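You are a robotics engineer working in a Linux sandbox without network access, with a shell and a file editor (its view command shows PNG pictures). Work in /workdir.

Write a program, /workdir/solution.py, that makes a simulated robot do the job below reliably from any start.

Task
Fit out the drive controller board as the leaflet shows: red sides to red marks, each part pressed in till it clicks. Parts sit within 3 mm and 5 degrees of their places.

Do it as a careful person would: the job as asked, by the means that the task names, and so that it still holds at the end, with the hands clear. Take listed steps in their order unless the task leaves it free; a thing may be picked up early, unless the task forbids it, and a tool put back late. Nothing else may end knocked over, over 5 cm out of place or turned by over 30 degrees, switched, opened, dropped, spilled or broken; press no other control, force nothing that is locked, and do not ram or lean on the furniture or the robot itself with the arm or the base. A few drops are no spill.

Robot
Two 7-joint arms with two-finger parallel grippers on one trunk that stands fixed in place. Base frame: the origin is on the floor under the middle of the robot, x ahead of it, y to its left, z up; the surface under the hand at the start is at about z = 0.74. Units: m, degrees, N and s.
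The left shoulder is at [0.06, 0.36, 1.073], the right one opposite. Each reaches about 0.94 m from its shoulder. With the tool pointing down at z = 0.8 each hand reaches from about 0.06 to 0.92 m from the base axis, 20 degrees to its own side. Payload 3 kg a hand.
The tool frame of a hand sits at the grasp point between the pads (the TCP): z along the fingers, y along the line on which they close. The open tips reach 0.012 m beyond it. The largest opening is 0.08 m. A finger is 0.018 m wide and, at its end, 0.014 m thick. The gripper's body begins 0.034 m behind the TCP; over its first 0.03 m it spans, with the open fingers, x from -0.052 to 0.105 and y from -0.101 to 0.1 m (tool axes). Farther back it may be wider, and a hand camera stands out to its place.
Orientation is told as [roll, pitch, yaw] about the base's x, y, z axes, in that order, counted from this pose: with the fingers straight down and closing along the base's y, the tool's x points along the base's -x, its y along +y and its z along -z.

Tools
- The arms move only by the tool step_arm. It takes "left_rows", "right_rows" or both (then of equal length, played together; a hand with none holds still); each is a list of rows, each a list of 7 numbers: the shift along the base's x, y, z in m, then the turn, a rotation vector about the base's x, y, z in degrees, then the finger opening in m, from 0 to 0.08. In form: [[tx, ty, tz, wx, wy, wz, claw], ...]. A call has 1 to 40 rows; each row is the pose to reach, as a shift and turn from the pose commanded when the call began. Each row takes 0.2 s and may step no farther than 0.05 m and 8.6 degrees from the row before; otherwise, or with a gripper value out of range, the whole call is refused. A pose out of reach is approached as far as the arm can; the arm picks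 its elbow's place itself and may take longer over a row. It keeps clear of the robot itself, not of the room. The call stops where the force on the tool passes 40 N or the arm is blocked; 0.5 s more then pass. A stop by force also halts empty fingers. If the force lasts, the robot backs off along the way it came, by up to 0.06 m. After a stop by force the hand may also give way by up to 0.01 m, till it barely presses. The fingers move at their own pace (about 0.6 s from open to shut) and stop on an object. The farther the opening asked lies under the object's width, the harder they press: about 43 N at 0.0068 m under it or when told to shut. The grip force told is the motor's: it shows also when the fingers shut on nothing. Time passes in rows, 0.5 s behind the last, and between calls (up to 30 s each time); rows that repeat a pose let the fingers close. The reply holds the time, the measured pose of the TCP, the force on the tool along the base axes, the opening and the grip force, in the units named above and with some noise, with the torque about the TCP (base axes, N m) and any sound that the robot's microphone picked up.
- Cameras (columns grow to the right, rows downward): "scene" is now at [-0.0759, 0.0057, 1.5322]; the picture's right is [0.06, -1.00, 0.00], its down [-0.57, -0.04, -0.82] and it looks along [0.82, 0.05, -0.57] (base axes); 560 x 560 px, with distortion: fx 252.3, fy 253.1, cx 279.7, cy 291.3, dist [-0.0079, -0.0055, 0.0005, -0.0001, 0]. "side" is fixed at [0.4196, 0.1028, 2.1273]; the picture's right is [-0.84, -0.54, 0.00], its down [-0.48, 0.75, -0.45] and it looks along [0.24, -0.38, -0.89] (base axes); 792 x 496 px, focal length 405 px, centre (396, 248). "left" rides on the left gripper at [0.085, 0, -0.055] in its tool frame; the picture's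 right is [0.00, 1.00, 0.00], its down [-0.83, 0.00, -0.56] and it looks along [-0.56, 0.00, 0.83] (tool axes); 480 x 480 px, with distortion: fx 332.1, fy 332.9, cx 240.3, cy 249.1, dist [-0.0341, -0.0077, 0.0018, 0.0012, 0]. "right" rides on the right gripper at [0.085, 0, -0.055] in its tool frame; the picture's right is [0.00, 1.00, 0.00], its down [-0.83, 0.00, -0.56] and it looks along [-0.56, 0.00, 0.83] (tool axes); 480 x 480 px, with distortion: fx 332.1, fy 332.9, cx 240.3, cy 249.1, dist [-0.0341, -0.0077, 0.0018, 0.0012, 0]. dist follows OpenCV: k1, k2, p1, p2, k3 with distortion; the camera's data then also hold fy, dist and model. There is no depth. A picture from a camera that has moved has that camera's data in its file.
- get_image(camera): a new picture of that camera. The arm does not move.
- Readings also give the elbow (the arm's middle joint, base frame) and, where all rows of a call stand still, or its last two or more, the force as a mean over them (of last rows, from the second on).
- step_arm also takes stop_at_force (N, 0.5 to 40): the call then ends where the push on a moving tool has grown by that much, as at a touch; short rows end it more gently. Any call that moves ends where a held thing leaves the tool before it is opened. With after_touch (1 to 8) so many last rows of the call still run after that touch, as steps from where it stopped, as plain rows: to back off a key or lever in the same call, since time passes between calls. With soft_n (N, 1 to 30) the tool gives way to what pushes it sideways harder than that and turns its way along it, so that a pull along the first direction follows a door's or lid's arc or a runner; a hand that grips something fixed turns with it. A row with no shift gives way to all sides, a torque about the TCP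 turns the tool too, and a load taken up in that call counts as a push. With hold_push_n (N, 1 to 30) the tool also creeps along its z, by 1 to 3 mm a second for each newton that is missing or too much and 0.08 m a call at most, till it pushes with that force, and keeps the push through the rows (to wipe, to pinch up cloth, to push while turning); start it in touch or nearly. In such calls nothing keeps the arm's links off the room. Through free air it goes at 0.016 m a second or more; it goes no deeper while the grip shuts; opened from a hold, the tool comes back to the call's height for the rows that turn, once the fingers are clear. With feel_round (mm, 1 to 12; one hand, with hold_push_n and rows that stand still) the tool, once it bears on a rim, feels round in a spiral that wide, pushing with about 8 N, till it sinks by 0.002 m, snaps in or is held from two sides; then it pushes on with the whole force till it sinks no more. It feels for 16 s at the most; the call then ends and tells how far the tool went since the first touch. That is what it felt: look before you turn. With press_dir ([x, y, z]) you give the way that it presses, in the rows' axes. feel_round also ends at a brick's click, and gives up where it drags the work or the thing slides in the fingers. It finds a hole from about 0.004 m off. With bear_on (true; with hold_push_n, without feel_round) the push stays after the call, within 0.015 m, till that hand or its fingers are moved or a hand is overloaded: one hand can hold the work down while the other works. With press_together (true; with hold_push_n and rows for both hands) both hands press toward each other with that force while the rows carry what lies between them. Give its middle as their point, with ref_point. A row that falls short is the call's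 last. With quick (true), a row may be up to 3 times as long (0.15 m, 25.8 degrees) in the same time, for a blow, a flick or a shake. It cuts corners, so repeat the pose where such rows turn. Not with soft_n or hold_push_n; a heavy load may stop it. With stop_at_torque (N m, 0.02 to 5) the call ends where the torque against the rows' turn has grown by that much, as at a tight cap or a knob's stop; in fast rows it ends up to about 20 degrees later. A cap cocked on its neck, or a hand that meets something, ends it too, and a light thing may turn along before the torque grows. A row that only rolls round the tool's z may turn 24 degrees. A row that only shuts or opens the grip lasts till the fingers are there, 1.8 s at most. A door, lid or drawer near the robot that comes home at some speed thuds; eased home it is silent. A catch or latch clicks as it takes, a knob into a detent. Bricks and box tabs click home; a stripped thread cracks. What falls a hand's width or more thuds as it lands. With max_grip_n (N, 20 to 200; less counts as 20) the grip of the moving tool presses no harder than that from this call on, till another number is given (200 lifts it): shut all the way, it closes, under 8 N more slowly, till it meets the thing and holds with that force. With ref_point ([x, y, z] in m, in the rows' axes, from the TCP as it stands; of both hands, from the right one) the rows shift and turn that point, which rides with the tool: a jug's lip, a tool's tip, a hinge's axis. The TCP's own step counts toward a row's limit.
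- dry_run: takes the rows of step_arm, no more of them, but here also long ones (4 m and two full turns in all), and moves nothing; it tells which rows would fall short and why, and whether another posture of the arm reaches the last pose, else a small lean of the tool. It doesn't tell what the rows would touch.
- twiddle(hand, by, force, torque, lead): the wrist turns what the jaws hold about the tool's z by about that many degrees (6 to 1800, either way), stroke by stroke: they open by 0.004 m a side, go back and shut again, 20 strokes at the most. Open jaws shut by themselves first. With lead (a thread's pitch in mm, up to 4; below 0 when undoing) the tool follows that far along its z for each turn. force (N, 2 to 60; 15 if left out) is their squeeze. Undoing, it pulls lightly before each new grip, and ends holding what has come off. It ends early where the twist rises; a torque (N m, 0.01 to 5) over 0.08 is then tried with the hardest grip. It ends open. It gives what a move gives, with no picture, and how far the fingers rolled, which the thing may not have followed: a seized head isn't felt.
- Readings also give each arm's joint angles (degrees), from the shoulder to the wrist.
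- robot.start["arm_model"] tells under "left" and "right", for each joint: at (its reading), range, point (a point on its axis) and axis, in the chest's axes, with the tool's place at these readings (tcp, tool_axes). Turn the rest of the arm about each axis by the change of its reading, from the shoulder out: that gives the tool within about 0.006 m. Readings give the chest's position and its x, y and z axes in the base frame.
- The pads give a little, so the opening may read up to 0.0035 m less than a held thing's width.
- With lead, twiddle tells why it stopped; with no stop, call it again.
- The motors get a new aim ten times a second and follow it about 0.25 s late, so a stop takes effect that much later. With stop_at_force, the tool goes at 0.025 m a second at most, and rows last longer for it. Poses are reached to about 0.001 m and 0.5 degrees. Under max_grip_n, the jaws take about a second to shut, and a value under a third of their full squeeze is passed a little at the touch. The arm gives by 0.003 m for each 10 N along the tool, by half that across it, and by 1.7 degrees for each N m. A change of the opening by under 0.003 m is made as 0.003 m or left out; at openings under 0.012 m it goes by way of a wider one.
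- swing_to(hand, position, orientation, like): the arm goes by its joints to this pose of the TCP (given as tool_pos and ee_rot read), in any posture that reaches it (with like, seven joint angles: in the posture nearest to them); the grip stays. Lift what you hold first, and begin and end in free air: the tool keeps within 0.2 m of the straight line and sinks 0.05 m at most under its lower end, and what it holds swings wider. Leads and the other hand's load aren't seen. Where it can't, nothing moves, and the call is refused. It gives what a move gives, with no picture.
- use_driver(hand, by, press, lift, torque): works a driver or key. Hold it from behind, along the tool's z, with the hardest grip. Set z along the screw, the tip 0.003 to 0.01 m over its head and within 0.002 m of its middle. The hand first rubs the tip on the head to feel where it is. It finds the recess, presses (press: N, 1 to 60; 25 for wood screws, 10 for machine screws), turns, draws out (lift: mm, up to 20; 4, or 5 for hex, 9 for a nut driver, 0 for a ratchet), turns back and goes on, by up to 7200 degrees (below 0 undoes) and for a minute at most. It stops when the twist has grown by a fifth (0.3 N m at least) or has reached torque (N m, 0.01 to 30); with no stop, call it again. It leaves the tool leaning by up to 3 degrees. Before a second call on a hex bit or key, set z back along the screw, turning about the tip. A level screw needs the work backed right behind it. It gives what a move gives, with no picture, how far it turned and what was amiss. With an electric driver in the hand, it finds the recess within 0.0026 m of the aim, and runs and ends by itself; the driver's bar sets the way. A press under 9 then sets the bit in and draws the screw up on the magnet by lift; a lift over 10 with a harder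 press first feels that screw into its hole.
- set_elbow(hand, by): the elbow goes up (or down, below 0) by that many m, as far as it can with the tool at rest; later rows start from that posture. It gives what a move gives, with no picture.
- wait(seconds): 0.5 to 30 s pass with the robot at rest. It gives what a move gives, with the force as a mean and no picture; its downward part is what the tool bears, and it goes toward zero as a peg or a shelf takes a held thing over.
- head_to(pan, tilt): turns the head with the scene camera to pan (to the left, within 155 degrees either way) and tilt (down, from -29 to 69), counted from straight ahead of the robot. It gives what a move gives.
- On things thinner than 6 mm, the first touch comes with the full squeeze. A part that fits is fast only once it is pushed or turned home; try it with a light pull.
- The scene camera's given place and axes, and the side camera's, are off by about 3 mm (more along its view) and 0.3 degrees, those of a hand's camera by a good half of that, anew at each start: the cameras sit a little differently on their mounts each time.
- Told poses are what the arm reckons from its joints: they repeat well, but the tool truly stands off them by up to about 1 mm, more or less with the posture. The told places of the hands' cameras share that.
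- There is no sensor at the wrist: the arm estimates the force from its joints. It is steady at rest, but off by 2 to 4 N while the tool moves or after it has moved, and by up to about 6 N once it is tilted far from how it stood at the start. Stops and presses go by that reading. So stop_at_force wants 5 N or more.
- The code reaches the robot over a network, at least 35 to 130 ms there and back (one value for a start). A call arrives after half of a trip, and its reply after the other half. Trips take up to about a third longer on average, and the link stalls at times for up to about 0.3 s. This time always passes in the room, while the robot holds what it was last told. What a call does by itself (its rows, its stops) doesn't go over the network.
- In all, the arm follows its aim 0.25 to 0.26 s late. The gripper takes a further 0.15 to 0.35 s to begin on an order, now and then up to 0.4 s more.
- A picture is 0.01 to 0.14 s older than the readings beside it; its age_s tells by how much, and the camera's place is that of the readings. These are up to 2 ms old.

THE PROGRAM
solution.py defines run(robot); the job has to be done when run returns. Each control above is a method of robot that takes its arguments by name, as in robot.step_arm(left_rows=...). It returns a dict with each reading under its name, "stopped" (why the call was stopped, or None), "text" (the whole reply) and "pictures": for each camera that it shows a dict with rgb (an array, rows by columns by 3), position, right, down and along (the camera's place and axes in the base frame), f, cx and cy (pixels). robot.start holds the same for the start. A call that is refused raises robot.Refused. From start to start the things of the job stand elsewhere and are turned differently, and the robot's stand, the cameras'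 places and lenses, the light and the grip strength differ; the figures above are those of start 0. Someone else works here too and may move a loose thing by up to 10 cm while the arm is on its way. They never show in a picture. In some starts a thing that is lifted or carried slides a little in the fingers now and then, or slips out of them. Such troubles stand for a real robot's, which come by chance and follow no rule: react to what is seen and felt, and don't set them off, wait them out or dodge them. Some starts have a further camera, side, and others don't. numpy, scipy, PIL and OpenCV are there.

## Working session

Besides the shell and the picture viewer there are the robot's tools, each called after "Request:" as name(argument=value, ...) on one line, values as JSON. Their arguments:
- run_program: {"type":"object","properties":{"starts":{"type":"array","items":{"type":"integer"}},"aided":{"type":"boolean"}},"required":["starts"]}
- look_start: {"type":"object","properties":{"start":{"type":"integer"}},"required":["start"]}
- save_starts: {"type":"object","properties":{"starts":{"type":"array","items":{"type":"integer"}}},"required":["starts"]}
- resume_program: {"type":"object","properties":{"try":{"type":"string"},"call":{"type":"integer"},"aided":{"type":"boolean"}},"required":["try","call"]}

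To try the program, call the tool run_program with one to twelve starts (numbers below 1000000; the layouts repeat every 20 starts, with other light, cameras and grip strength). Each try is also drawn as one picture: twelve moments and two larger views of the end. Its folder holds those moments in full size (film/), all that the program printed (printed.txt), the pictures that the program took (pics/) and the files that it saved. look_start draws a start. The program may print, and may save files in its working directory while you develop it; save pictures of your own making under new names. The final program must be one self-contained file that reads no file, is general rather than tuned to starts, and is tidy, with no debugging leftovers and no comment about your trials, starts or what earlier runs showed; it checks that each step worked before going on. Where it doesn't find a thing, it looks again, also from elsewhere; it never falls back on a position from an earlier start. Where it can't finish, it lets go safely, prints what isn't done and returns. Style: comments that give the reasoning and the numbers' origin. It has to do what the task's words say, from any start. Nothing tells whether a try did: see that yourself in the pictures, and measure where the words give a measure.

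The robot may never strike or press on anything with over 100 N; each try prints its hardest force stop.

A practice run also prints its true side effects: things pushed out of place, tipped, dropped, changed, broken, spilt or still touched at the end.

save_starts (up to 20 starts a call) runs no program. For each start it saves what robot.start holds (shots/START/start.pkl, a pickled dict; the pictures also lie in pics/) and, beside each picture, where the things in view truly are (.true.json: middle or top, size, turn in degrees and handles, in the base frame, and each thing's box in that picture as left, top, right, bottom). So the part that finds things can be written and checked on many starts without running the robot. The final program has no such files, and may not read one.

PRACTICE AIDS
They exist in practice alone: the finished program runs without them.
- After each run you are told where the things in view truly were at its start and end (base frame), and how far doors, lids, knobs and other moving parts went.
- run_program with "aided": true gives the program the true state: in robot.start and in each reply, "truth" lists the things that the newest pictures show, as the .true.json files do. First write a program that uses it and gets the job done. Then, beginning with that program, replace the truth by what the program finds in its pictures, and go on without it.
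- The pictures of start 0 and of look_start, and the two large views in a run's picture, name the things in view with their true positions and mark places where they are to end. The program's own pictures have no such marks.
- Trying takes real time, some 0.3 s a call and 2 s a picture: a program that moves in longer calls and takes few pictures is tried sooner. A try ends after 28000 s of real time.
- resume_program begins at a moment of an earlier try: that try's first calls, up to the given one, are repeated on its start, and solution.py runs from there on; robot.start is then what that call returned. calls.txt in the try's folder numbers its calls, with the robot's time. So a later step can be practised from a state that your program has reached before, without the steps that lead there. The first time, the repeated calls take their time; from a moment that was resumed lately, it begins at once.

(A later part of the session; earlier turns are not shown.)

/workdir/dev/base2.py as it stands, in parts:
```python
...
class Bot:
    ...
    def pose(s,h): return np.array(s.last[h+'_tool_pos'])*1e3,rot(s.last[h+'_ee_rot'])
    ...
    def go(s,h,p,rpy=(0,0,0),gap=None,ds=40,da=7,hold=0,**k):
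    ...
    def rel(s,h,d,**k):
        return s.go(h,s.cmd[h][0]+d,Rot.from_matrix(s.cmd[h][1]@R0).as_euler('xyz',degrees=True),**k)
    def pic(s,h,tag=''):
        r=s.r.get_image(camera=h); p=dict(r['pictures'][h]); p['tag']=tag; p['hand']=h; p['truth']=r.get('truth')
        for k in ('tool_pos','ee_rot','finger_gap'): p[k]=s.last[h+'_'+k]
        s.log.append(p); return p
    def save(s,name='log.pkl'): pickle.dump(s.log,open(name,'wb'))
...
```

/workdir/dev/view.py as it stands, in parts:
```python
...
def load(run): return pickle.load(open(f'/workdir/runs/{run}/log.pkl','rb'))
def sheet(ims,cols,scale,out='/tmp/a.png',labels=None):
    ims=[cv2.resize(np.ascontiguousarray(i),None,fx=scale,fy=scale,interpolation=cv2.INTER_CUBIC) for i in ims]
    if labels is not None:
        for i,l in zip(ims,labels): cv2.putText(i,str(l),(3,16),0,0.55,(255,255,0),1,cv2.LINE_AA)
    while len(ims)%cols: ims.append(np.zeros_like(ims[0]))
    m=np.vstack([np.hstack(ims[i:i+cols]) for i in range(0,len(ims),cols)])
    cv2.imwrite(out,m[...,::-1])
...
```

```bash
cd /workdir; cat dev/base2.py > solution.py; cat >> solution.py <<'E'
def run(robot):
    b=Bot(robot)
    b.go('left',[520,330,1000]); b.go('right',[560,-50,1000],hold=1); p=b.pic('right','wide')
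    T={}
    def note(p):
        for t in p['truth']: T[(t['name'],tuple(t['centre']))]=t
    note(p)
    B=np.array([t['centre'] for t in p['truth'] if 'board' in t['name']][0])*1e3
    for h,s in (('right',-1),('left',1)):
        for yaw in (0,-80,80,0):
            c=np.array([np.cos(np.radians(yaw)),np.sin(np.radians(yaw))])
            b.go(h,[*(B[:2]-15*c),885],(0,0,yaw),hold=1); b.pic(h,'cal')
        b.go(h,[B[0]-40,B[1]+s*220,910],hold=1); note(b.pic(h,'survey'))
        b.go(h,[B[0]+50,B[1]+s*220,900],hold=1); note(b.pic(h,'survey'))
        for t in list(T.values()):
            P=np.array(t['centre'])*1e3
            if 'board' in t['name'] or (P[1]-B[1])*s<0: continue
            b.go(h,[P[0],P[1],830],(0,0,t['yaw']+90),hold=1); b.pic(h,'close '+t['name'])
        if abs(B[1]+55)<.6 and abs(B[0]-692)<.6:
          for P in ([752,35*s-60,830],[714,-117,830],[640,-55+s*60,830]):
            P=np.array(P,float); out=[]
            for mode in range(3):
                c=P.copy(); b.go(h,P+[0,0,40]); o=[]
                for i in range(5):
                    if mode==0: b.go(h,c+[0,0,12],ds=12); b.go(h,c,ds=4,hold=1)
                    if mode==1: b.go(h,c+[4,4,12],ds=12,hold=1); b.go(h,c+[0,0,8],hold=1); b.go(h,c,ds=4,hold=1)
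                    if mode==2:
                        b.go(h,c+[0,0,6],hold=0)
                        rows=[[a*np.cos(k*2.1)/1e3,a*np.sin(k*2.1)/1e3,-k*.4/1e3,0,0,0,.08] for k,a in enumerate(np.linspace(3,0,15),1)]
                        b.last=robot.step_arm(**{h+'_rows':rows+[rows[-1]]}); b.cmd[h]=(c.copy(),b.cmd[h][1])
                    p,R=b.pose(h); e=p+R[:,2]*20+[0,0,20]-P; c-=e*[1,1,0]; o.append('(%.2f %.2f)'%tuple(e[:2]))
                b.rel(h,[0,0,-3],ds=1.5,hold=1); p,R=b.pose(h); e=p+R[:,2]*20+[0,0,20]-P
                print(h,P,mode,*o,'then (%.2f %.2f)'%tuple(e[:2]),b.last[h+'_ee_rot'])
        b.go(h,[520,s*330,1000])
    b.save()
E
cut -c1-200 truth_all.txt | grep -i board | head -22
```

```text
   drive controller board [0.692, -0.055, 0.769] [0.25, 0.166, 0.037] -90.0 0 [0.751, 0.788] 
   drive controller board [0.695, -0.06, 0.769] [0.25, 0.166, 0.037] -87.0 0 [0.751, 0.788] 
   drive controller board [0.692, -0.055, 0.769] [0.25, 0.166, 0.037] -90.0 0 [0.751, 0.788] 
   drive controller board [0.692, -0.055, 0.769] [0.25, 0.166, 0.037] -90.0 0 [0.751, 0.788] 
   drive controller board [0.697, -0.065, 0.769] [0.25, 0.166, 0.037] -89.0 0 [0.751, 0.788] 
   drive controller board [0.692, -0.055, 0.769] [0.25, 0.166, 0.037] -90.0 0 [0.751, 0.788] 
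   drive controller board [0.693, -0.047, 0.769] [0.25, 0.166, 0.037] -90.0 0 [0.751, 0.788] 
   drive controller board [0.692, -0.055, 0.769] [0.25, 0.166, 0.037] -90.0 0 [0.751, 0.788] 
   drive controller board [0.692, -0.055, 0.769] [0.25, 0.166, 0.037] -90.0 0 [0.751, 0.788] 
   drive controller board [0.692, -0.055, 0.769] [0.25, 0.166, 0.037] -90.0 0 [0.751, 0.788] 
   drive controller board [0.694, -0.068, 0.769] [0.25, 0.166, 0.037] -90.0 0 [0.751, 0.788] 
   drive controller board [0.692, -0.055, 0.769] [0.25, 0.166, 0.037] -90.0 0 [0.751, 0.788] 
   drive controller board [0.694, -0.05, 0.769] [0.25, 0.166, 0.037] -88.0 0 [0.751, 0.788] 
   drive controller board [0.692, -0.055, 0.769] [0.25, 0.166, 0.037] -90.0 0 [0.751, 0.788] 
   drive controller board [0.692, -0.055, 0.769] [0.25, 0.166, 0.037] -90.0 0 [0.751, 0.788] 
   drive controller board [0.692, -0.055, 0.769] [0.25, 0.166, 0.037] -90.0 0 [0.751, 0.788] 
   drive controller board [0.692, -0.055, 0.769] [0.25, 0.166, 0.037] -90.0 0 [0.751, 0.788] 
   drive controller board [0.692, -0.055, 0.769] [0.25, 0.166, 0.037] -90.0 0 [0.751, 0.788] 
   drive controller board [0.692, -0.055, 0.769] [0.25, 0.166, 0.037] -90.0 0 [0.751, 0.788] 
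   drive controller board [0.692, -0.055, 0.769] [0.25, 0.166, 0.037] -90.0 0 [0.751, 0.788] 
```

Request:
run_program(starts=[0,12,13,15,9,5], aided=true)

```text
start 0: the program ran to its end; ended at 405 s after 305 calls; force stops 0; side effects: none; picture: runs/006_start0/film.png
truly, at the start (base frame, m): drive controller board middle [0.692, -0.055, 0.769], turned -90.0 degrees; purple driver module middle [0.762, 0.23, 0.761], turned -90.0 degrees; green terminal block middle [0.826, 0.23, 0.762], turned -90.0 degrees; purple driver module middle [0.762, 0.188, 0.761], turned -90.0 degrees; green terminal block middle [0.826, 0.188, 0.762], turned -90.0 degrees; purple driver module middle [0.762, 0.146, 0.761], turned -90.0 degrees; green terminal block middle [0.826, 0.146, 0.762], turned -90.0 degrees; purple driver module middle [0.762, 0.104, 0.761], turned -90.0 degrees; green terminal block middle [0.826, 0.104, 0.762], turned -90.0 degrees; orange terminal block middle [0.826, -0.34, 0.762], turned -90.0 degrees; red fuse middle [0.824, -0.215, 0.763], turned -90.0 degrees; blue fuse middle [0.824, -0.253, 0.763], turned -90.0 degrees; yellow fuse middle [0.824, -0.291, 0.763], turned -90.0 degrees; blue processor module middle [0.702, 0.205, 0.758], turned -90.0 degrees; black radio module middle [0.702, 0.125, 0.758], turned -90.0 degrees; grey relay middle [0.757, -0.235, 0.77], turned -90.0 degrees
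truly, at the end (base frame, m): drive controller board middle [0.692, -0.055, 0.769], turned -90.0 degrees; purple driver module middle [0.762, 0.23, 0.761], turned -90.0 degrees; green terminal block middle [0.826, 0.23, 0.762], turned -90.0 degrees; purple driver module middle [0.762, 0.188, 0.761], turned -90.0 degrees; green terminal block middle [0.826, 0.188, 0.762], turned -90.0 degrees; purple driver module middle [0.762, 0.146, 0.761], turned -90.0 degrees; green terminal block middle [0.826, 0.146, 0.762], turned -90.0 degrees; purple driver module middle [0.762, 0.104, 0.761], turned -90.0 degrees; green terminal block middle [0.826, 0.104, 0.762], turned -90.0 degrees; orange terminal block middle [0.826, -0.34, 0.762], turned -90.0 degrees; red fuse middle [0.824, -0.215, 0.763], turned -90.0 degrees; blue fuse middle [0.824, -0.253, 0.763], turned -90.0 degrees; yellow fuse middle [0.824, -0.291, 0.763], turned -90.0 degrees; blue processor module middle [0.702, 0.205, 0.758], turned -90.0 degrees; black radio module middle [0.702, 0.125, 0.758], turned -90.0 degrees; grey relay middle [0.757, -0.235, 0.77], turned -90.0 degrees
right [752. -95. 830.] 0 (-0.00 0.33) (0.10 0.33) (0.10 -0.27) (-0.10 -0.17) (-0.20 -0.07) then (-0.10 -0.17) [0.1, 0.0, 0.1]
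right [752. -95. 830.] 1 (-0.20 0.43) (0.50 0.43) (-0.20 -0.67) (-0.20 0.13) (-0.00 0.23) then (-0.00 0.23) [0.1, 0.0, 0.1]
right [752. -95. 830.] 2 (0.30 0.83) (0.20 -0.07) (-0.40 0.03) (0.30 0.23) (-0.20 -0.27) then (-0.00 -0.27) [0.1, 0.0, 0.1]
right [ 714. -117.  830.] 0 (-0.40 0.43) (0.40 0.73) (0.40 -0.07) (-0.60 0.03) (0.40 -0.17) then (0.20 0.03) [0.1, 0.0, 0.1]
right [ 714. -117.  830.] 1 (0.70 0.43) (-0.50 0.43) (-0.20 0.13) (-0.10 -0.47) (-0.10 0.53) then (-0.10 0.73) [0.1, 0.0, 0.1]
right [ 714. -117.  830.] 2 (-0.20 0.63) (-0.10 0.03) (0.20 0.13) (0.10 0.33) (-0.30 0.23) then (-0.00 0.13) [0.1, 0.0, 0.1]
right [ 640. -115.  830.] 0 (-0.20 0.73) (1.00 -0.17) (-0.70 0.63) (0.50 -0.47) (-0.50 0.23) then (-0.70 0.23) [0.1, 0.0, 0.1]
right [ 640. -115.  830.] 1 (0.20 1.03) (-0.00 0.03) (-0.20 -0.17) (0.40 0.23) (-0.30 -0.07) then (-0.30 -0.27) [0.1, 0.0, 0.1]
right [ 640. -115.  830.] 2 (-0.00 1.03) (0.20 0.03) (-0.20 0.63) (-0.20 -0.37) (0.20 0.23) then (0.30 0.13) [0.1, 0.0, 0.1]
left [752. -25. 830.] 0 (0.10 0.40) (0.00 0.20) (0.40 0.10) (-0.20 -0.60) (-0.30 0.70) then (-0.10 0.40) [0.0, 0.0, 0.1]
left [752. -25. 830.] 1 (0.70 0.90) (-0.60 -0.90) (0.10 0.80) (0.20 0.00) (-0.20 -0.30) then (-0.20 -0.40) [0.0, 0.0, 0.1]
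left [752. -25. 830.] 2 (0.40 0.30) (-0.30 0.10) (0.00 -0.60) (0.10 0.70) (0.00 -0.40) then (0.00 -0.20) [0.0, 0.0, 0.1]
left [ 714. -117.  830.] 0 (-1.70 2.00) (-2.00 1.30) (-1.47 1.37) (-1.60 1.57) (-2.70 0.80) then (-2.70 1.20) [0.0, 0.0, 0.1]
left [ 714. -117.  830.] 1 (-9.50 7.50) (-1.70 1.20) (-1.47 1.07) (-6.07 -2.93) (-1.13 1.07) then (-1.43 1.17) [-0.1, -0.2, 0.0]
left [ 714. -117.  830.] 2 (-20.00 8.33) (-3.03 -1.33) (-3.83 -1.43) (-2.23 -0.93) (-2.73 -1.53) then (-2.50 -1.47) [-0.2, -0.3, 0.0]
left [640.   5. 830.] 0 (-31.90 3.33) (-0.20 -0.37) (0.10 -0.27) (-0.10 0.63) (0.10 0.03) then (0.30 0.13) [-0.2, -0.3, 0.0]
left [640.   5. 830.] 1 (-32.00 3.23) (0.20 -0.17) (-0.20 0.13) (-0.40 -0.37) (0.37 0.43) then (0.40 0.43) [-0.2, -0.3, 0.0]
left [640.   5. 830.] 2 (-32.00 3.33) (-0.10 -0.07) (0.20 0.23) (0.00 -0.07) (-0.30 -0.27) then (-0.30 -0.17) [-0.2, -0.3, 0.0]

start 12: the program ran to its end; ended at 70 s after 63 calls; force stops 0; side effects: none; picture: runs/006_start12/film.png
truly, at the start (base frame, m): drive controller board middle [0.694, -0.05, 0.769], turned -88.0 degrees; purple driver module middle [0.756, 0.237, 0.761], turned -88.0 degrees; green terminal block middle [0.82, 0.239, 0.762], turned -88.0 degrees; purple driver module middle [0.757, 0.195, 0.761], turned -88.0 degrees; green terminal block middle [0.821, 0.197, 0.762], turned -88.0 degrees; purple driver module middle [0.758, 0.153, 0.761], turned -88.0 degrees; green terminal block middle [0.823, 0.155, 0.762], turned -88.0 degrees; purple driver module middle [0.76, 0.111, 0.761], turned -88.0 degrees; green terminal block middle [0.824, 0.113, 0.762], turned -88.0 degrees; orange terminal block middle [0.836, -0.331, 0.762], turned -88.0 degrees; blue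 processor module middle [0.697, 0.211, 0.758], turned -88.0 degrees; black radio module middle [0.699, 0.13, 0.758], turned -88.0 degrees; grey relay middle [0.764, -0.228, 0.77], turned -88.0 degrees; grey relay middle [0.766, -0.288, 0.77], turned -88.0 degrees; teal display module middle [0.638, 0.168, 0.758], turned -88.0 degrees; white gyro module middle [0.694, -0.23, 0.757], turned -88.0 degrees
truly, at the end (base frame, m): drive controller board middle [0.694, -0.05, 0.769], turned -88.0 degrees; purple driver module middle [0.756, 0.237, 0.761], turned -88.0 degrees; green terminal block middle [0.82, 0.239, 0.762], turned -88.0 degrees; purple driver module middle [0.757, 0.195, 0.761], turned -88.0 degrees; green terminal block middle [0.821, 0.197, 0.762], turned -88.0 degrees; purple driver module middle [0.758, 0.153, 0.761], turned -88.0 degrees; green terminal block middle [0.823, 0.155, 0.762], turned -88.0 degrees; purple driver module middle [0.76, 0.111, 0.761], turned -88.0 degrees; green terminal block middle [0.824, 0.113, 0.762], turned -88.0 degrees; orange terminal block middle [0.836, -0.331, 0.762], turned -88.0 degrees; red fuse middle [0.831, -0.206, 0.763], turned -88.0 degrees; blue fuse middle [0.832, -0.244, 0.763], turned -88.0 degrees; yellow fuse middle [0.833, -0.282, 0.763], turned -88.0 degrees; blue processor module middle [0.697, 0.211, 0.758], turned -88.0 degrees; black radio module middle [0.699, 0.13, 0.758], turned -88.0 degrees; grey relay middle [0.764, -0.228, 0.77], turned -88.0 degrees

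start 13: the program ran to its end; ended at 411 s after 305 calls; force stops 0; side effects: none; picture: runs/006_start13/film.png
truly, at the start (base frame, m): drive controller board middle [0.692, -0.055, 0.769], turned -90.0 degrees; purple driver module middle [0.762, 0.23, 0.761], turned -90.0 degrees; green terminal block middle [0.826, 0.23, 0.762], turned -90.0 degrees; purple driver module middle [0.762, 0.188, 0.761], turned -90.0 degrees; green terminal block middle [0.826, 0.188, 0.762], turned -90.0 degrees; purple driver module middle [0.762, 0.146, 0.761], turned -90.0 degrees; green terminal block middle [0.826, 0.146, 0.762], turned -90.0 degrees; purple driver module middle [0.762, 0.104, 0.761], turned -90.0 degrees; green terminal block middle [0.826, 0.104, 0.762], turned -90.0 degrees; orange terminal block middle [0.826, -0.34, 0.762], turned -90.0 degrees; red fuse middle [0.824, -0.215, 0.763], turned -90.0 degrees; blue fuse middle [0.824, -0.253, 0.763], turned -90.0 degrees; yellow fuse middle [0.824, -0.291, 0.763], turned -90.0 degrees; blue processor module middle [0.702, 0.206, 0.758], turned -90.0 degrees; black radio module middle [0.702, 0.125, 0.758], turned -90.0 degrees; grey relay middle [0.757, -0.235, 0.77], turned -90.0 degrees
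truly, at the end (base frame, m): drive controller board middle [0.692, -0.055, 0.769], turned -90.0 degrees; purple driver module middle [0.762, 0.23, 0.761], turned -90.0 degrees; green terminal block middle [0.826, 0.23, 0.762], turned -90.0 degrees; purple driver module middle [0.762, 0.188, 0.761], turned -90.0 degrees; green terminal block middle [0.826, 0.188, 0.762], turned -90.0 degrees; purple driver module middle [0.762, 0.146, 0.761], turned -90.0 degrees; green terminal block middle [0.826, 0.146, 0.762], turned -90.0 degrees; purple driver module middle [0.762, 0.104, 0.761], turned -90.0 degrees; green terminal block middle [0.826, 0.104, 0.762], turned -90.0 degrees; orange terminal block middle [0.826, -0.34, 0.762], turned -90.0 degrees; red fuse middle [0.824, -0.215, 0.763], turned -90.0 degrees; blue fuse middle [0.824, -0.253, 0.763], turned -90.0 degrees; yellow fuse middle [0.824, -0.291, 0.763], turned -90.0 degrees; blue processor module middle [0.702, 0.206, 0.758], turned -90.0 degrees; black radio module middle [0.702, 0.125, 0.758], turned -90.0 degrees; grey relay middle [0.757, -0.235, 0.77], turned -90.0 degrees
right [752. -95. 830.] 0 (0.03 0.13) (-0.47 -0.07) (0.63 -0.17) (0.23 0.43) (-0.07 0.33) then (-0.17 0.23) [0.1, -0.1, 0.1]
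right [752. -95. 830.] 1 (0.03 -0.17) (0.33 0.53) (-0.07 -0.17) (-0.07 0.13) (0.13 0.43) then (0.23 0.43) [0.1, -0.1, 0.1]
right [752. -95. 830.] 2 (-0.07 0.63) (0.53 -0.27) (-0.17 -0.07) (-0.27 0.23) (0.23 -0.37) then (0.33 -0.17) [0.1, -0.1, 0.1]
right [ 714. -117.  830.] 0 (-0.17 0.63) (-0.07 -0.27) (-0.17 -0.17) (0.13 -0.07) (0.63 0.23) then (0.83 0.23) [0.1, -0.1, 0.1]
right [ 714. -117.  830.] 1 (-0.07 0.63) (0.33 -0.27) (0.13 -0.07) (-0.27 0.63) (0.63 -0.37) then (0.73 -0.27) [0.1, -0.1, 0.1]
right [ 714. -117.  830.] 2 (0.83 0.63) (-0.47 0.23) (0.03 -0.47) (0.43 0.43) (-0.37 -0.27) then (-0.27 -0.37) [0.1, -0.1, 0.1]
right [ 640. -115.  830.] 0 (0.53 0.63) (0.73 -0.37) (-0.47 0.43) (0.03 0.33) (-0.17 -0.17) then (-0.27 -0.37) [0.1, -0.1, 0.1]
right [ 640. -115.  830.] 1 (1.03 0.43) (-0.57 0.23) (0.43 0.33) (-0.07 -0.27) (0.13 0.23) then (-0.07 0.23) [0.1, -0.1, 0.1]
right [ 640. -115.  830.] 2 (0.23 0.73) (-0.07 0.33) (0.83 -0.67) (-0.77 0.63) (0.73 0.23) then (0.83 0.23) [0.1, -0.1, 0.1]
left [752. -25. 830.] 0 (0.07 0.20) (0.07 0.20) (-0.13 0.00) (-0.23 0.10) (0.60 0.00) then (0.57 -0.10) [0.0, 0.1, 0.0]
left [752. -25. 830.] 1 (-0.23 0.40) (0.30 -0.40) (-0.23 0.10) (0.47 0.10) (-0.83 0.00) then (-0.23 0.00) [0.0, 0.1, 0.0]
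left [752. -25. 830.] 2 (-0.13 0.40) (0.47 0.20) (-0.43 -0.90) (0.07 0.80) (-0.33 -0.40) then (-0.43 -0.30) [0.0, 0.1, 0.0]
left [ 714. -117.  830.] 0 (-2.70 1.30) (-1.63 0.57) (-1.03 1.07) (-0.46 0.40) (-0.66 0.53) then (-0.46 0.53) [-0.2, -0.4, 0.0]
left [ 714. -117.  830.] 1 (-6.06 2.40) (0.24 0.30) (-0.06 0.63) (-0.46 0.30) (-0.06 0.20) then (-0.06 0.20) [-0.3, -0.4, 0.0]
left [ 714. -117.  830.] 2 (-5.46 3.10) (-0.26 -0.30) (0.17 0.20) (-0.16 0.33) (-0.29 -1.14) then (-0.86 -0.70) [-0.3, -0.4, 0.0]
left [640.   5. 830.] 0 (-6.26 2.40) (-0.06 -0.40) (-0.16 0.73) (0.04 -0.50) (0.04 0.63) then (0.04 0.50) [-0.3, -0.4, 0.0]
left [640.   5. 830.] 1 (-6.06 2.50) (0.14 -0.17) (-0.06 -0.10) (-0.06 0.40) (-0.06 -0.30) then (-0.06 -0.20) [-0.3, -0.4, 0.0]
left [640.   5. 830.] 2 (-6.46 2.00) (0.74 0.50) (-0.06 -0.10) (0.14 0.20) (-0.16 -0.40) then (-0.26 -0.30) [-0.3, -0.4, 0.0]

start 15: the program ran to its end; ended at 423 s after 305 calls; force stops 0; side effects: none; picture: runs/006_start15/film.png
truly, at the start (base frame, m): drive controller board middle [0.692, -0.055, 0.769], turned -90.0 degrees; purple driver module middle [0.762, 0.23, 0.761], turned -90.0 degrees; green terminal block middle [0.826, 0.23, 0.762], turned -90.0 degrees; purple driver module middle [0.762, 0.188, 0.761], turned -90.0 degrees; green terminal block middle [0.826, 0.188, 0.762], turned -90.0 degrees; purple driver module middle [0.762, 0.146, 0.761], turned -90.0 degrees; green terminal block middle [0.826, 0.146, 0.762], turned -90.0 degrees; purple driver module middle [0.762, 0.104, 0.761], turned -90.0 degrees; green terminal block middle [0.826, 0.104, 0.762], turned -90.0 degrees; orange terminal block middle [0.826, -0.34, 0.762], turned -90.0 degrees; red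 fuse middle [0.824, -0.215, 0.763], turned -90.0 degrees; blue fuse middle [0.824, -0.253, 0.763], turned -90.0 degrees; yellow fuse middle [0.824, -0.291, 0.763], turned -90.0 degrees; blue processor module middle [0.702, 0.206, 0.758], turned -90.0 degrees; black radio module middle [0.702, 0.125, 0.758], turned -90.0 degrees; grey relay middle [0.757, -0.235, 0.77], turned -90.0 degrees
truly, at the end (base frame, m): drive controller board middle [0.692, -0.055, 0.769], turned -90.0 degrees; purple driver module middle [0.762, 0.23, 0.761], turned -90.0 degrees; green terminal block middle [0.826, 0.23, 0.762], turned -90.0 degrees; purple driver module middle [0.762, 0.188, 0.761], turned -90.0 degrees; green terminal block middle [0.826, 0.188, 0.762], turned -90.0 degrees; purple driver module middle [0.762, 0.146, 0.761], turned -90.0 degrees; green terminal block middle [0.826, 0.146, 0.762], turned -90.0 degrees; purple driver module middle [0.762, 0.104, 0.761], turned -90.0 degrees; green terminal block middle [0.826, 0.104, 0.762], turned -90.0 degrees; orange terminal block middle [0.826, -0.34, 0.762], turned -90.0 degrees; red fuse middle [0.824, -0.215, 0.763], turned -90.0 degrees; blue fuse middle [0.824, -0.253, 0.763], turned -90.0 degrees; yellow fuse middle [0.824, -0.291, 0.763], turned -90.0 degrees; blue processor module middle [0.702, 0.206, 0.758], turned -90.0 degrees; black radio module middle [0.702, 0.125, 0.758], turned -90.0 degrees; grey relay middle [0.757, -0.235, 0.77], turned -90.0 degrees
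right [752. -95. 830.] 0 (0.03 0.73) (0.23 -0.47) (-0.17 0.23) (-0.37 -0.17) (0.93 0.13) then (0.83 0.23) [0.1, -0.1, 0.0]
right [752. -95. 830.] 1 (-0.27 0.43) (0.43 -0.27) (-0.07 0.43) (0.33 -0.47) (0.33 0.33) then (0.33 0.33) [0.1, -0.1, 0.0]
right [752. -95. 830.] 2 (-0.07 0.43) (0.03 -0.27) (0.23 0.33) (0.43 0.13) (0.13 -0.07) then (-0.07 0.03) [0.1, -0.1, 0.0]
right [ 714. -117.  830.] 0 (0.23 0.33) (0.43 0.33) (0.03 0.33) (-0.27 -0.27) (-0.37 -0.07) then (-0.27 -0.17) [0.1, -0.1, 0.0]
right [ 714. -117.  830.] 1 (0.73 0.63) (-0.67 0.03) (0.53 0.43) (-0.07 -0.37) (-0.27 0.23) then (-0.27 0.23) [0.1, -0.1, 0.0]
right [ 714. -117.  830.] 2 (0.83 0.93) (0.23 0.43) (-0.57 -0.27) (0.03 -0.17) (-0.17 -0.07) then (-0.37 -0.17) [0.1, -0.1, 0.0]
right [ 640. -115.  830.] 0 (0.63 0.83) (-0.07 -0.07) (0.63 0.03) (-0.57 0.13) (0.33 0.03) then (0.33 -0.07) [0.1, -0.1, 0.0]
right [ 640. -115.  830.] 1 (0.93 0.93) (-0.17 0.23) (0.43 -0.17) (-0.47 0.23) (0.43 -0.17) then (0.23 -0.47) [0.1, -0.1, 0.0]
right [ 640. -115.  830.] 2 (0.63 1.13) (0.43 -0.07) (-0.57 -0.17) (0.33 -0.37) (-0.17 0.93) then (-0.17 0.63) [0.1, -0.1, 0.0]
left [752. -25. 830.] 0 (-0.33 0.40) (0.07 0.50) (0.17 -0.60) (-0.23 0.10) (-0.13 0.30) then (0.07 0.20) [0.0, -0.2, 0.0]
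left [752. -25. 830.] 1 (0.17 0.40) (-0.63 0.20) (0.27 -0.30) (-0.53 0.30) (0.57 -0.70) then (0.37 -0.50) [0.0, -0.2, 0.0]
left [752. -25. 830.] 2 (-0.63 0.50) (0.57 -0.20) (-0.03 -0.10) (0.07 -0.30) (-0.43 0.30) then (-0.13 0.70) [0.0, -0.2, 0.0]
left [ 714. -117.  830.] 0 (-1.83 1.00) (-1.13 1.37) (-1.33 0.80) (-2.07 0.80) (-1.33 1.30) then (-1.23 1.50) [0.0, -0.2, 0.0]
left [ 714. -117.  830.] 1 (-5.63 3.90) (-1.43 1.20) (-4.80 -3.23) (-1.50 0.67) (-3.40 -0.83) then (-3.60 -0.83) [-0.1, -0.3, 0.0]
left [ 714. -117.  830.] 2 (-17.00 1.77) (-2.96 -1.47) (-2.26 -0.97) (-0.96 0.93) (-2.33 -2.07) then (-2.33 -1.90) [-0.3, -0.5, 0.0]
left [640.   5. 830.] 0 (-25.43 -1.37) (-0.13 -0.37) (-0.13 -0.17) (-0.23 0.43) (0.07 0.03) then (0.17 -0.17) [-0.2, -0.5, 0.0]
left [640.   5. 830.] 1 (-25.93 -1.67) (0.27 0.23) (-0.43 -0.17) (0.77 0.33) (-0.33 0.03) then (-0.33 0.23) [-0.2, -0.5, 0.0]
left [640.   5. 830.] 2 (-25.83 -1.17) (-0.43 -0.27) (0.47 0.23) (0.57 0.13) (-0.83 -0.07) then (-0.93 -0.07) [-0.2, -0.5, 0.0]

start 9: the program ran to its end; ended at 420 s after 305 calls; force stops 0; side effects: none; picture: runs/006_start9/film.png
truly, at the start (base frame, m): drive controller board middle [0.692, -0.055, 0.769], turned -90.0 degrees; purple driver module middle [0.762, 0.23, 0.761], turned -90.0 degrees; green terminal block middle [0.826, 0.23, 0.762], turned -90.0 degrees; purple driver module middle [0.762, 0.188, 0.761], turned -90.0 degrees; green terminal block middle [0.826, 0.188, 0.762], turned -90.0 degrees; purple driver module middle [0.762, 0.146, 0.761], turned -90.0 degrees; green terminal block middle [0.826, 0.146, 0.762], turned -90.0 degrees; purple driver module middle [0.762, 0.104, 0.761], turned -90.0 degrees; green terminal block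 middle [0.826, 0.104, 0.762], turned -90.0 degrees; orange terminal block middle [0.826, -0.34, 0.762], turned -90.0 degrees; red fuse middle [0.824, -0.215, 0.763], turned -90.0 degrees; blue fuse middle [0.824, -0.253, 0.763], turned -90.0 degrees; yellow fuse middle [0.824, -0.291, 0.763], turned -90.0 degrees; blue processor module middle [0.702, 0.205, 0.758], turned -90.0 degrees; black radio module middle [0.702, 0.125, 0.758], turned -90.0 degrees; grey relay middle [0.757, -0.235, 0.77], turned -90.0 degrees
truly, at the end (base frame, m): drive controller board middle [0.692, -0.055, 0.769], turned -90.0 degrees; purple driver module middle [0.762, 0.23, 0.761], turned -90.0 degrees; green terminal block middle [0.826, 0.23, 0.762], turned -90.0 degrees; purple driver module middle [0.762, 0.188, 0.761], turned -90.0 degrees; green terminal block middle [0.826, 0.188, 0.762], turned -90.0 degrees; purple driver module middle [0.762, 0.146, 0.761], turned -90.0 degrees; green terminal block middle [0.826, 0.146, 0.762], turned -90.0 degrees; purple driver module middle [0.762, 0.104, 0.761], turned -90.0 degrees; green terminal block middle [0.826, 0.104, 0.762], turned -90.0 degrees; orange terminal block middle [0.826, -0.34, 0.762], turned -90.0 degrees; red fuse middle [0.824, -0.215, 0.763], turned -90.0 degrees; blue fuse middle [0.824, -0.253, 0.763], turned -90.0 degrees; yellow fuse middle [0.824, -0.291, 0.763], turned -90.0 degrees; blue processor module middle [0.702, 0.205, 0.758], turned -90.0 degrees; black radio module middle [0.702, 0.125, 0.758], turned -90.0 degrees; grey relay middle [0.757, -0.235, 0.77], turned -90.0 degrees
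right [752. -95. 830.] 0 (0.13 0.37) (0.43 0.07) (-0.57 -0.03) (0.43 0.37) (0.23 -0.63) then (0.47 -0.93) [-0.1, 0.1, 0.0]
right [752. -95. 830.] 1 (-0.07 -0.03) (0.23 0.07) (0.43 -0.03) (-0.47 -0.23) (-0.07 0.27) then (0.03 0.27) [-0.1, 0.2, 0.0]
right [752. -95. 830.] 2 (1.13 0.17) (-0.43 0.07) (-0.13 -0.53) (-0.37 0.57) (0.17 0.27) then (0.27 0.37) [-0.1, 0.1, 0.0]
right [ 714. -117.  830.] 0 (0.47 -0.03) (0.37 -0.13) (-0.33 0.07) (-0.33 -0.03) (-0.03 0.37) then (-0.07 0.07) [-0.1, 0.2, 0.0]
right [ 714. -117.  830.] 1 (0.07 0.37) (0.37 -0.53) (0.07 0.27) (-0.23 -0.03) (0.67 -0.03) then (0.73 -0.13) [-0.1, 0.2, 0.0]
right [ 714. -117.  830.] 2 (0.67 -0.33) (-0.43 -0.13) (-0.07 0.07) (-0.13 0.07) (0.27 0.47) then (0.13 0.27) [-0.1, 0.2, 0.0]
right [ 640. -115.  830.] 0 (-0.17 0.57) (0.43 -0.43) (-0.33 -0.33) (0.53 -0.23) (-0.43 -0.13) then (-0.53 -0.03) [-0.1, 0.1, 0.0]
right [ 640. -115.  830.] 1 (0.07 -0.43) (0.43 -0.13) (-0.33 0.47) (-0.13 -0.43) (0.27 0.27) then (-0.03 -0.13) [-0.1, 0.1, 0.0]
right [ 640. -115.  830.] 2 (0.23 -0.33) (0.03 -0.33) (0.33 0.47) (-0.17 -0.13) (-0.17 -0.33) then (0.17 -0.13) [-0.1, 0.1, 0.0]
left [752. -25. 830.] 0 (-0.67 0.07) (0.33 0.17) (0.33 -0.03) (-0.37 0.47) (0.73 -0.73) then (0.43 -0.63) [-0.1, -0.1, 0.1]
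left [752. -25. 830.] 1 (-0.27 0.17) (0.33 0.37) (-0.17 -0.63) (-0.37 0.57) (0.93 -0.63) then (0.73 -0.43) [-0.1, -0.1, 0.1]
left [752. -25. 830.] 2 (0.23 0.17) (0.03 0.17) (-0.07 -0.93) (-0.07 0.17) (-0.37 0.37) then (-0.17 0.27) [-0.1, -0.1, 0.1]
left [ 714. -117.  830.] 0 (-1.97 1.30) (-1.57 1.17) (-1.47 0.97) (-1.47 1.80) (-1.97 0.97) then (-2.67 0.57) [-0.1, -0.1, 0.1]
left [ 714. -117.  830.] 1 (-8.77 6.47) (-3.37 0.97) (-1.57 1.47) (-5.17 -2.50) (1.57 5.47) then (1.47 5.77) [-0.1, -0.2, 0.1]
left [ 714. -117.  830.] 2 (-16.57 11.47) (-2.80 -1.47) (-0.23 0.80) (-2.26 -2.00) (-1.56 -1.30) then (-1.63 -1.60) [-0.3, -0.5, 0.1]
left [640.   5. 830.] 0 (-22.93 7.50) (-0.33 0.60) (0.27 -0.50) (0.17 0.30) (-0.03 -0.00) then (0.07 -0.20) [-0.3, -0.5, 0.1]
left [640.   5. 830.] 1 (-23.13 7.40) (0.07 0.40) (-0.23 -0.10) (0.17 -0.10) (-0.33 0.30) then (-0.53 0.40) [-0.3, -0.5, 0.1]
left [640.   5. 830.] 2 (-23.03 7.60) (0.07 0.50) (-0.33 -0.40) (0.37 -0.00) (-0.23 0.20) then (-0.53 0.10) [-0.3, -0.5, 0.1]

start 5: the program ran to its end; ended at 422 s after 305 calls; force stops 0; side effects: none; picture: runs/006_start5/film.png
truly, at the start (base frame, m): drive controller board middle [0.692, -0.055, 0.769], turned -90.0 degrees; purple driver module middle [0.762, 0.23, 0.761], turned -90.0 degrees; green terminal block middle [0.826, 0.23, 0.762], turned -90.0 degrees; purple driver module middle [0.762, 0.188, 0.761], turned -90.0 degrees; green terminal block middle [0.826, 0.188, 0.762], turned -90.0 degrees; purple driver module middle [0.762, 0.146, 0.761], turned -90.0 degrees; green terminal block middle [0.826, 0.146, 0.762], turned -90.0 degrees; purple driver module middle [0.762, 0.104, 0.761], turned -90.0 degrees; green terminal block middle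 [0.826, 0.104, 0.762], turned -90.0 degrees; orange terminal block middle [0.826, -0.34, 0.762], turned -90.0 degrees; red fuse middle [0.824, -0.215, 0.763], turned -90.0 degrees; blue fuse middle [0.824, -0.253, 0.763], turned -90.0 degrees; yellow fuse middle [0.824, -0.291, 0.763], turned -90.0 degrees; blue processor module middle [0.702, 0.206, 0.758], turned -90.0 degrees; black radio module middle [0.702, 0.125, 0.758], turned -90.0 degrees; grey relay middle [0.757, -0.235, 0.77], turned -90.0 degrees
truly, at the end (base frame, m): drive controller board middle [0.692, -0.055, 0.769], turned -90.0 degrees; purple driver module middle [0.762, 0.23, 0.761], turned -90.0 degrees; green terminal block middle [0.826, 0.23, 0.762], turned -90.0 degrees; purple driver module middle [0.762, 0.188, 0.761], turned -90.0 degrees; green terminal block middle [0.826, 0.188, 0.762], turned -90.0 degrees; purple driver module middle [0.762, 0.146, 0.761], turned -90.0 degrees; green terminal block middle [0.826, 0.146, 0.762], turned -90.0 degrees; purple driver module middle [0.762, 0.104, 0.761], turned -90.0 degrees; green terminal block middle [0.826, 0.104, 0.762], turned -90.0 degrees; orange terminal block middle [0.826, -0.34, 0.762], turned -90.0 degrees; red fuse middle [0.824, -0.215, 0.763], turned -90.0 degrees; blue fuse middle [0.824, -0.253, 0.763], turned -90.0 degrees; yellow fuse middle [0.824, -0.291, 0.763], turned -90.0 degrees; blue processor module middle [0.702, 0.206, 0.758], turned -90.0 degrees; black radio module middle [0.702, 0.125, 0.758], turned -90.0 degrees; grey relay middle [0.757, -0.235, 0.77], turned -90.0 degrees
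right [752. -95. 830.] 0 (0.13 0.50) (0.03 -0.70) (0.03 0.30) (0.13 -0.30) (0.13 0.30) then (0.13 0.20) [0.0, -0.1, 0.2]
right [752. -95. 830.] 1 (0.03 0.00) (0.53 0.30) (-0.17 -0.40) (0.03 0.40) (-0.37 -0.40) then (-0.17 -0.40) [0.0, -0.1, 0.2]
right [752. -95. 830.] 2 (0.73 0.00) (-0.07 0.10) (0.33 -0.20) (-0.87 0.10) (0.43 -0.40) then (0.23 -0.10) [0.0, -0.1, 0.2]
right [ 714. -117.  830.] 0 (0.53 -0.60) (0.13 0.80) (-0.27 0.00) (0.33 0.20) (0.03 0.10) then (-0.17 0.10) [0.0, -0.1, 0.2]
right [ 714. -117.  830.] 1 (0.43 0.00) (0.03 0.20) (-0.27 -0.50) (0.63 0.40) (0.13 -0.40) then (0.03 -0.30) [0.0, -0.1, 0.2]
right [ 714. -117.  830.] 2 (0.83 0.10) (0.03 -0.30) (0.03 0.50) (-0.37 -0.70) (0.03 0.90) then (-0.27 0.80) [0.0, -0.1, 0.2]
right [ 640. -115.  830.] 0 (0.83 -0.30) (-0.27 0.20) (0.33 0.30) (-0.27 -0.50) (0.63 -0.20) then (0.53 0.80) [0.0, -0.1, 0.2]
right [ 640. -115.  830.] 1 (0.83 -0.20) (-0.07 0.30) (0.13 0.20) (0.03 -0.10) (-0.07 0.10) then (0.13 0.00) [0.0, -0.1, 0.2]
right [ 640. -115.  830.] 2 (1.03 -0.20) (-0.07 0.20) (0.03 0.00) (-0.07 0.00) (0.03 -0.20) then (-0.07 -0.10) [0.0, -0.1, 0.2]
left [752. -25. 830.] 0 (-0.07 0.17) (-0.07 0.17) (-0.27 -0.13) (0.53 -0.13) (-0.07 0.07) then (-0.17 -0.13) [-0.1, -0.1, -0.1]
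left [752. -25. 830.] 1 (0.03 0.27) (-0.17 -0.33) (0.63 0.27) (-0.57 -0.23) (0.03 0.27) then (0.03 0.07) [-0.1, -0.1, -0.1]
left [752. -25. 830.] 2 (0.33 0.07) (0.23 -0.13) (-0.17 0.07) (0.03 -0.03) (-0.37 0.37) then (-0.37 0.07) [-0.1, -0.1, -0.1]
left [ 714. -117.  830.] 0 (-1.87 1.47) (-1.67 1.07) (-1.47 1.07) (-1.67 1.37) (-1.87 1.07) then (-1.87 1.27) [-0.1, -0.1, -0.1]
left [ 714. -117.  830.] 1 (-8.57 6.57) (-3.17 0.57) (-1.70 1.67) (-6.20 -2.33) (1.97 5.73) then (2.07 5.83) [-0.2, -0.2, 0.1]
left [ 714. -117.  830.] 2 (-17.13 11.73) (-1.26 1.03) (-1.26 1.13) (-2.86 -1.57) (-2.26 -1.07) then (-2.36 -0.97) [-0.2, -0.4, 0.0]
left [640.   5. 830.] 0 (-24.43 11.20) (0.27 -0.30) (0.17 0.30) (-0.63 0.10) (-0.03 -0.20) then (-0.03 -0.00) [-0.3, -0.5, 0.0]
left [640.   5. 830.] 1 (-24.23 11.40) (-0.03 -0.60) (0.17 0.60) (-0.73 -0.40) (-0.13 0.60) then (-0.03 0.50) [-0.3, -0.5, 0.0]
left [640.   5. 830.] 2 (-24.43 11.10) (-0.03 0.50) (-0.13 -0.40) (-0.13 -0.50) (0.17 0.50) then (0.27 0.40) [-0.3, -0.5, 0.0]
```

```bash
cd /workdir; cat > /tmp/v.py <<'E'
import sys; sys.path.insert(0,'/workdir/dev')
from view import *
ims=[];lab=[]
for s in (0,12,13,15,9,5):
    L=load('006_start%d'%s); S=[p for p in L if p['tag']=='survey']
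    print(s,len(L),[p['tag'][6:12] for p in L if 'close' in p['tag']])
    ims+=[np.rot90(S[i]['rgb'],2) for i in (1,2)]; lab+=[s,s]
sheet(ims,4,1,labels=lab)
E
python /tmp/v.py
```

```text
0 28 ['orange', 'red fu', 'blue f', 'yellow', 'grey r', 'purple', 'green ', 'purple', 'green ', 'purple', 'green ', 'purple', 'green ', 'blue p', 'black ']
12 30 ['orange', 'red fu', 'grey r', 'grey r', 'blue f', 'yellow', 'purple', 'green ', 'purple', 'green ', 'purple', 'green ', 'purple', 'green ', 'blue p', 'black ', 'teal d']
13 28 ['orange', 'red fu', 'blue f', 'yellow', 'grey r', 'purple', 'green ', 'purple', 'green ', 'purple', 'green ', 'purple', 'green ', 'blue p', 'black ']
15 28 ['orange', 'red fu', 'blue f', 'yellow', 'grey r', 'purple', 'green ', 'purple', 'green ', 'purple', 'green ', 'purple', 'green ', 'blue p', 'black ']
9 28 ['orange', 'red fu', 'blue f', 'yellow', 'grey r', 'purple', 'green ', 'purple', 'green ', 'purple', 'green ', 'purple', 'green ', 'blue p', 'black ']
5 28 ['orange', 'red fu', 'blue f', 'yellow', 'grey r', 'purple', 'green ', 'purple', 'green ', 'purple', 'green ', 'purple', 'green ', 'blue p', 'black ']
```

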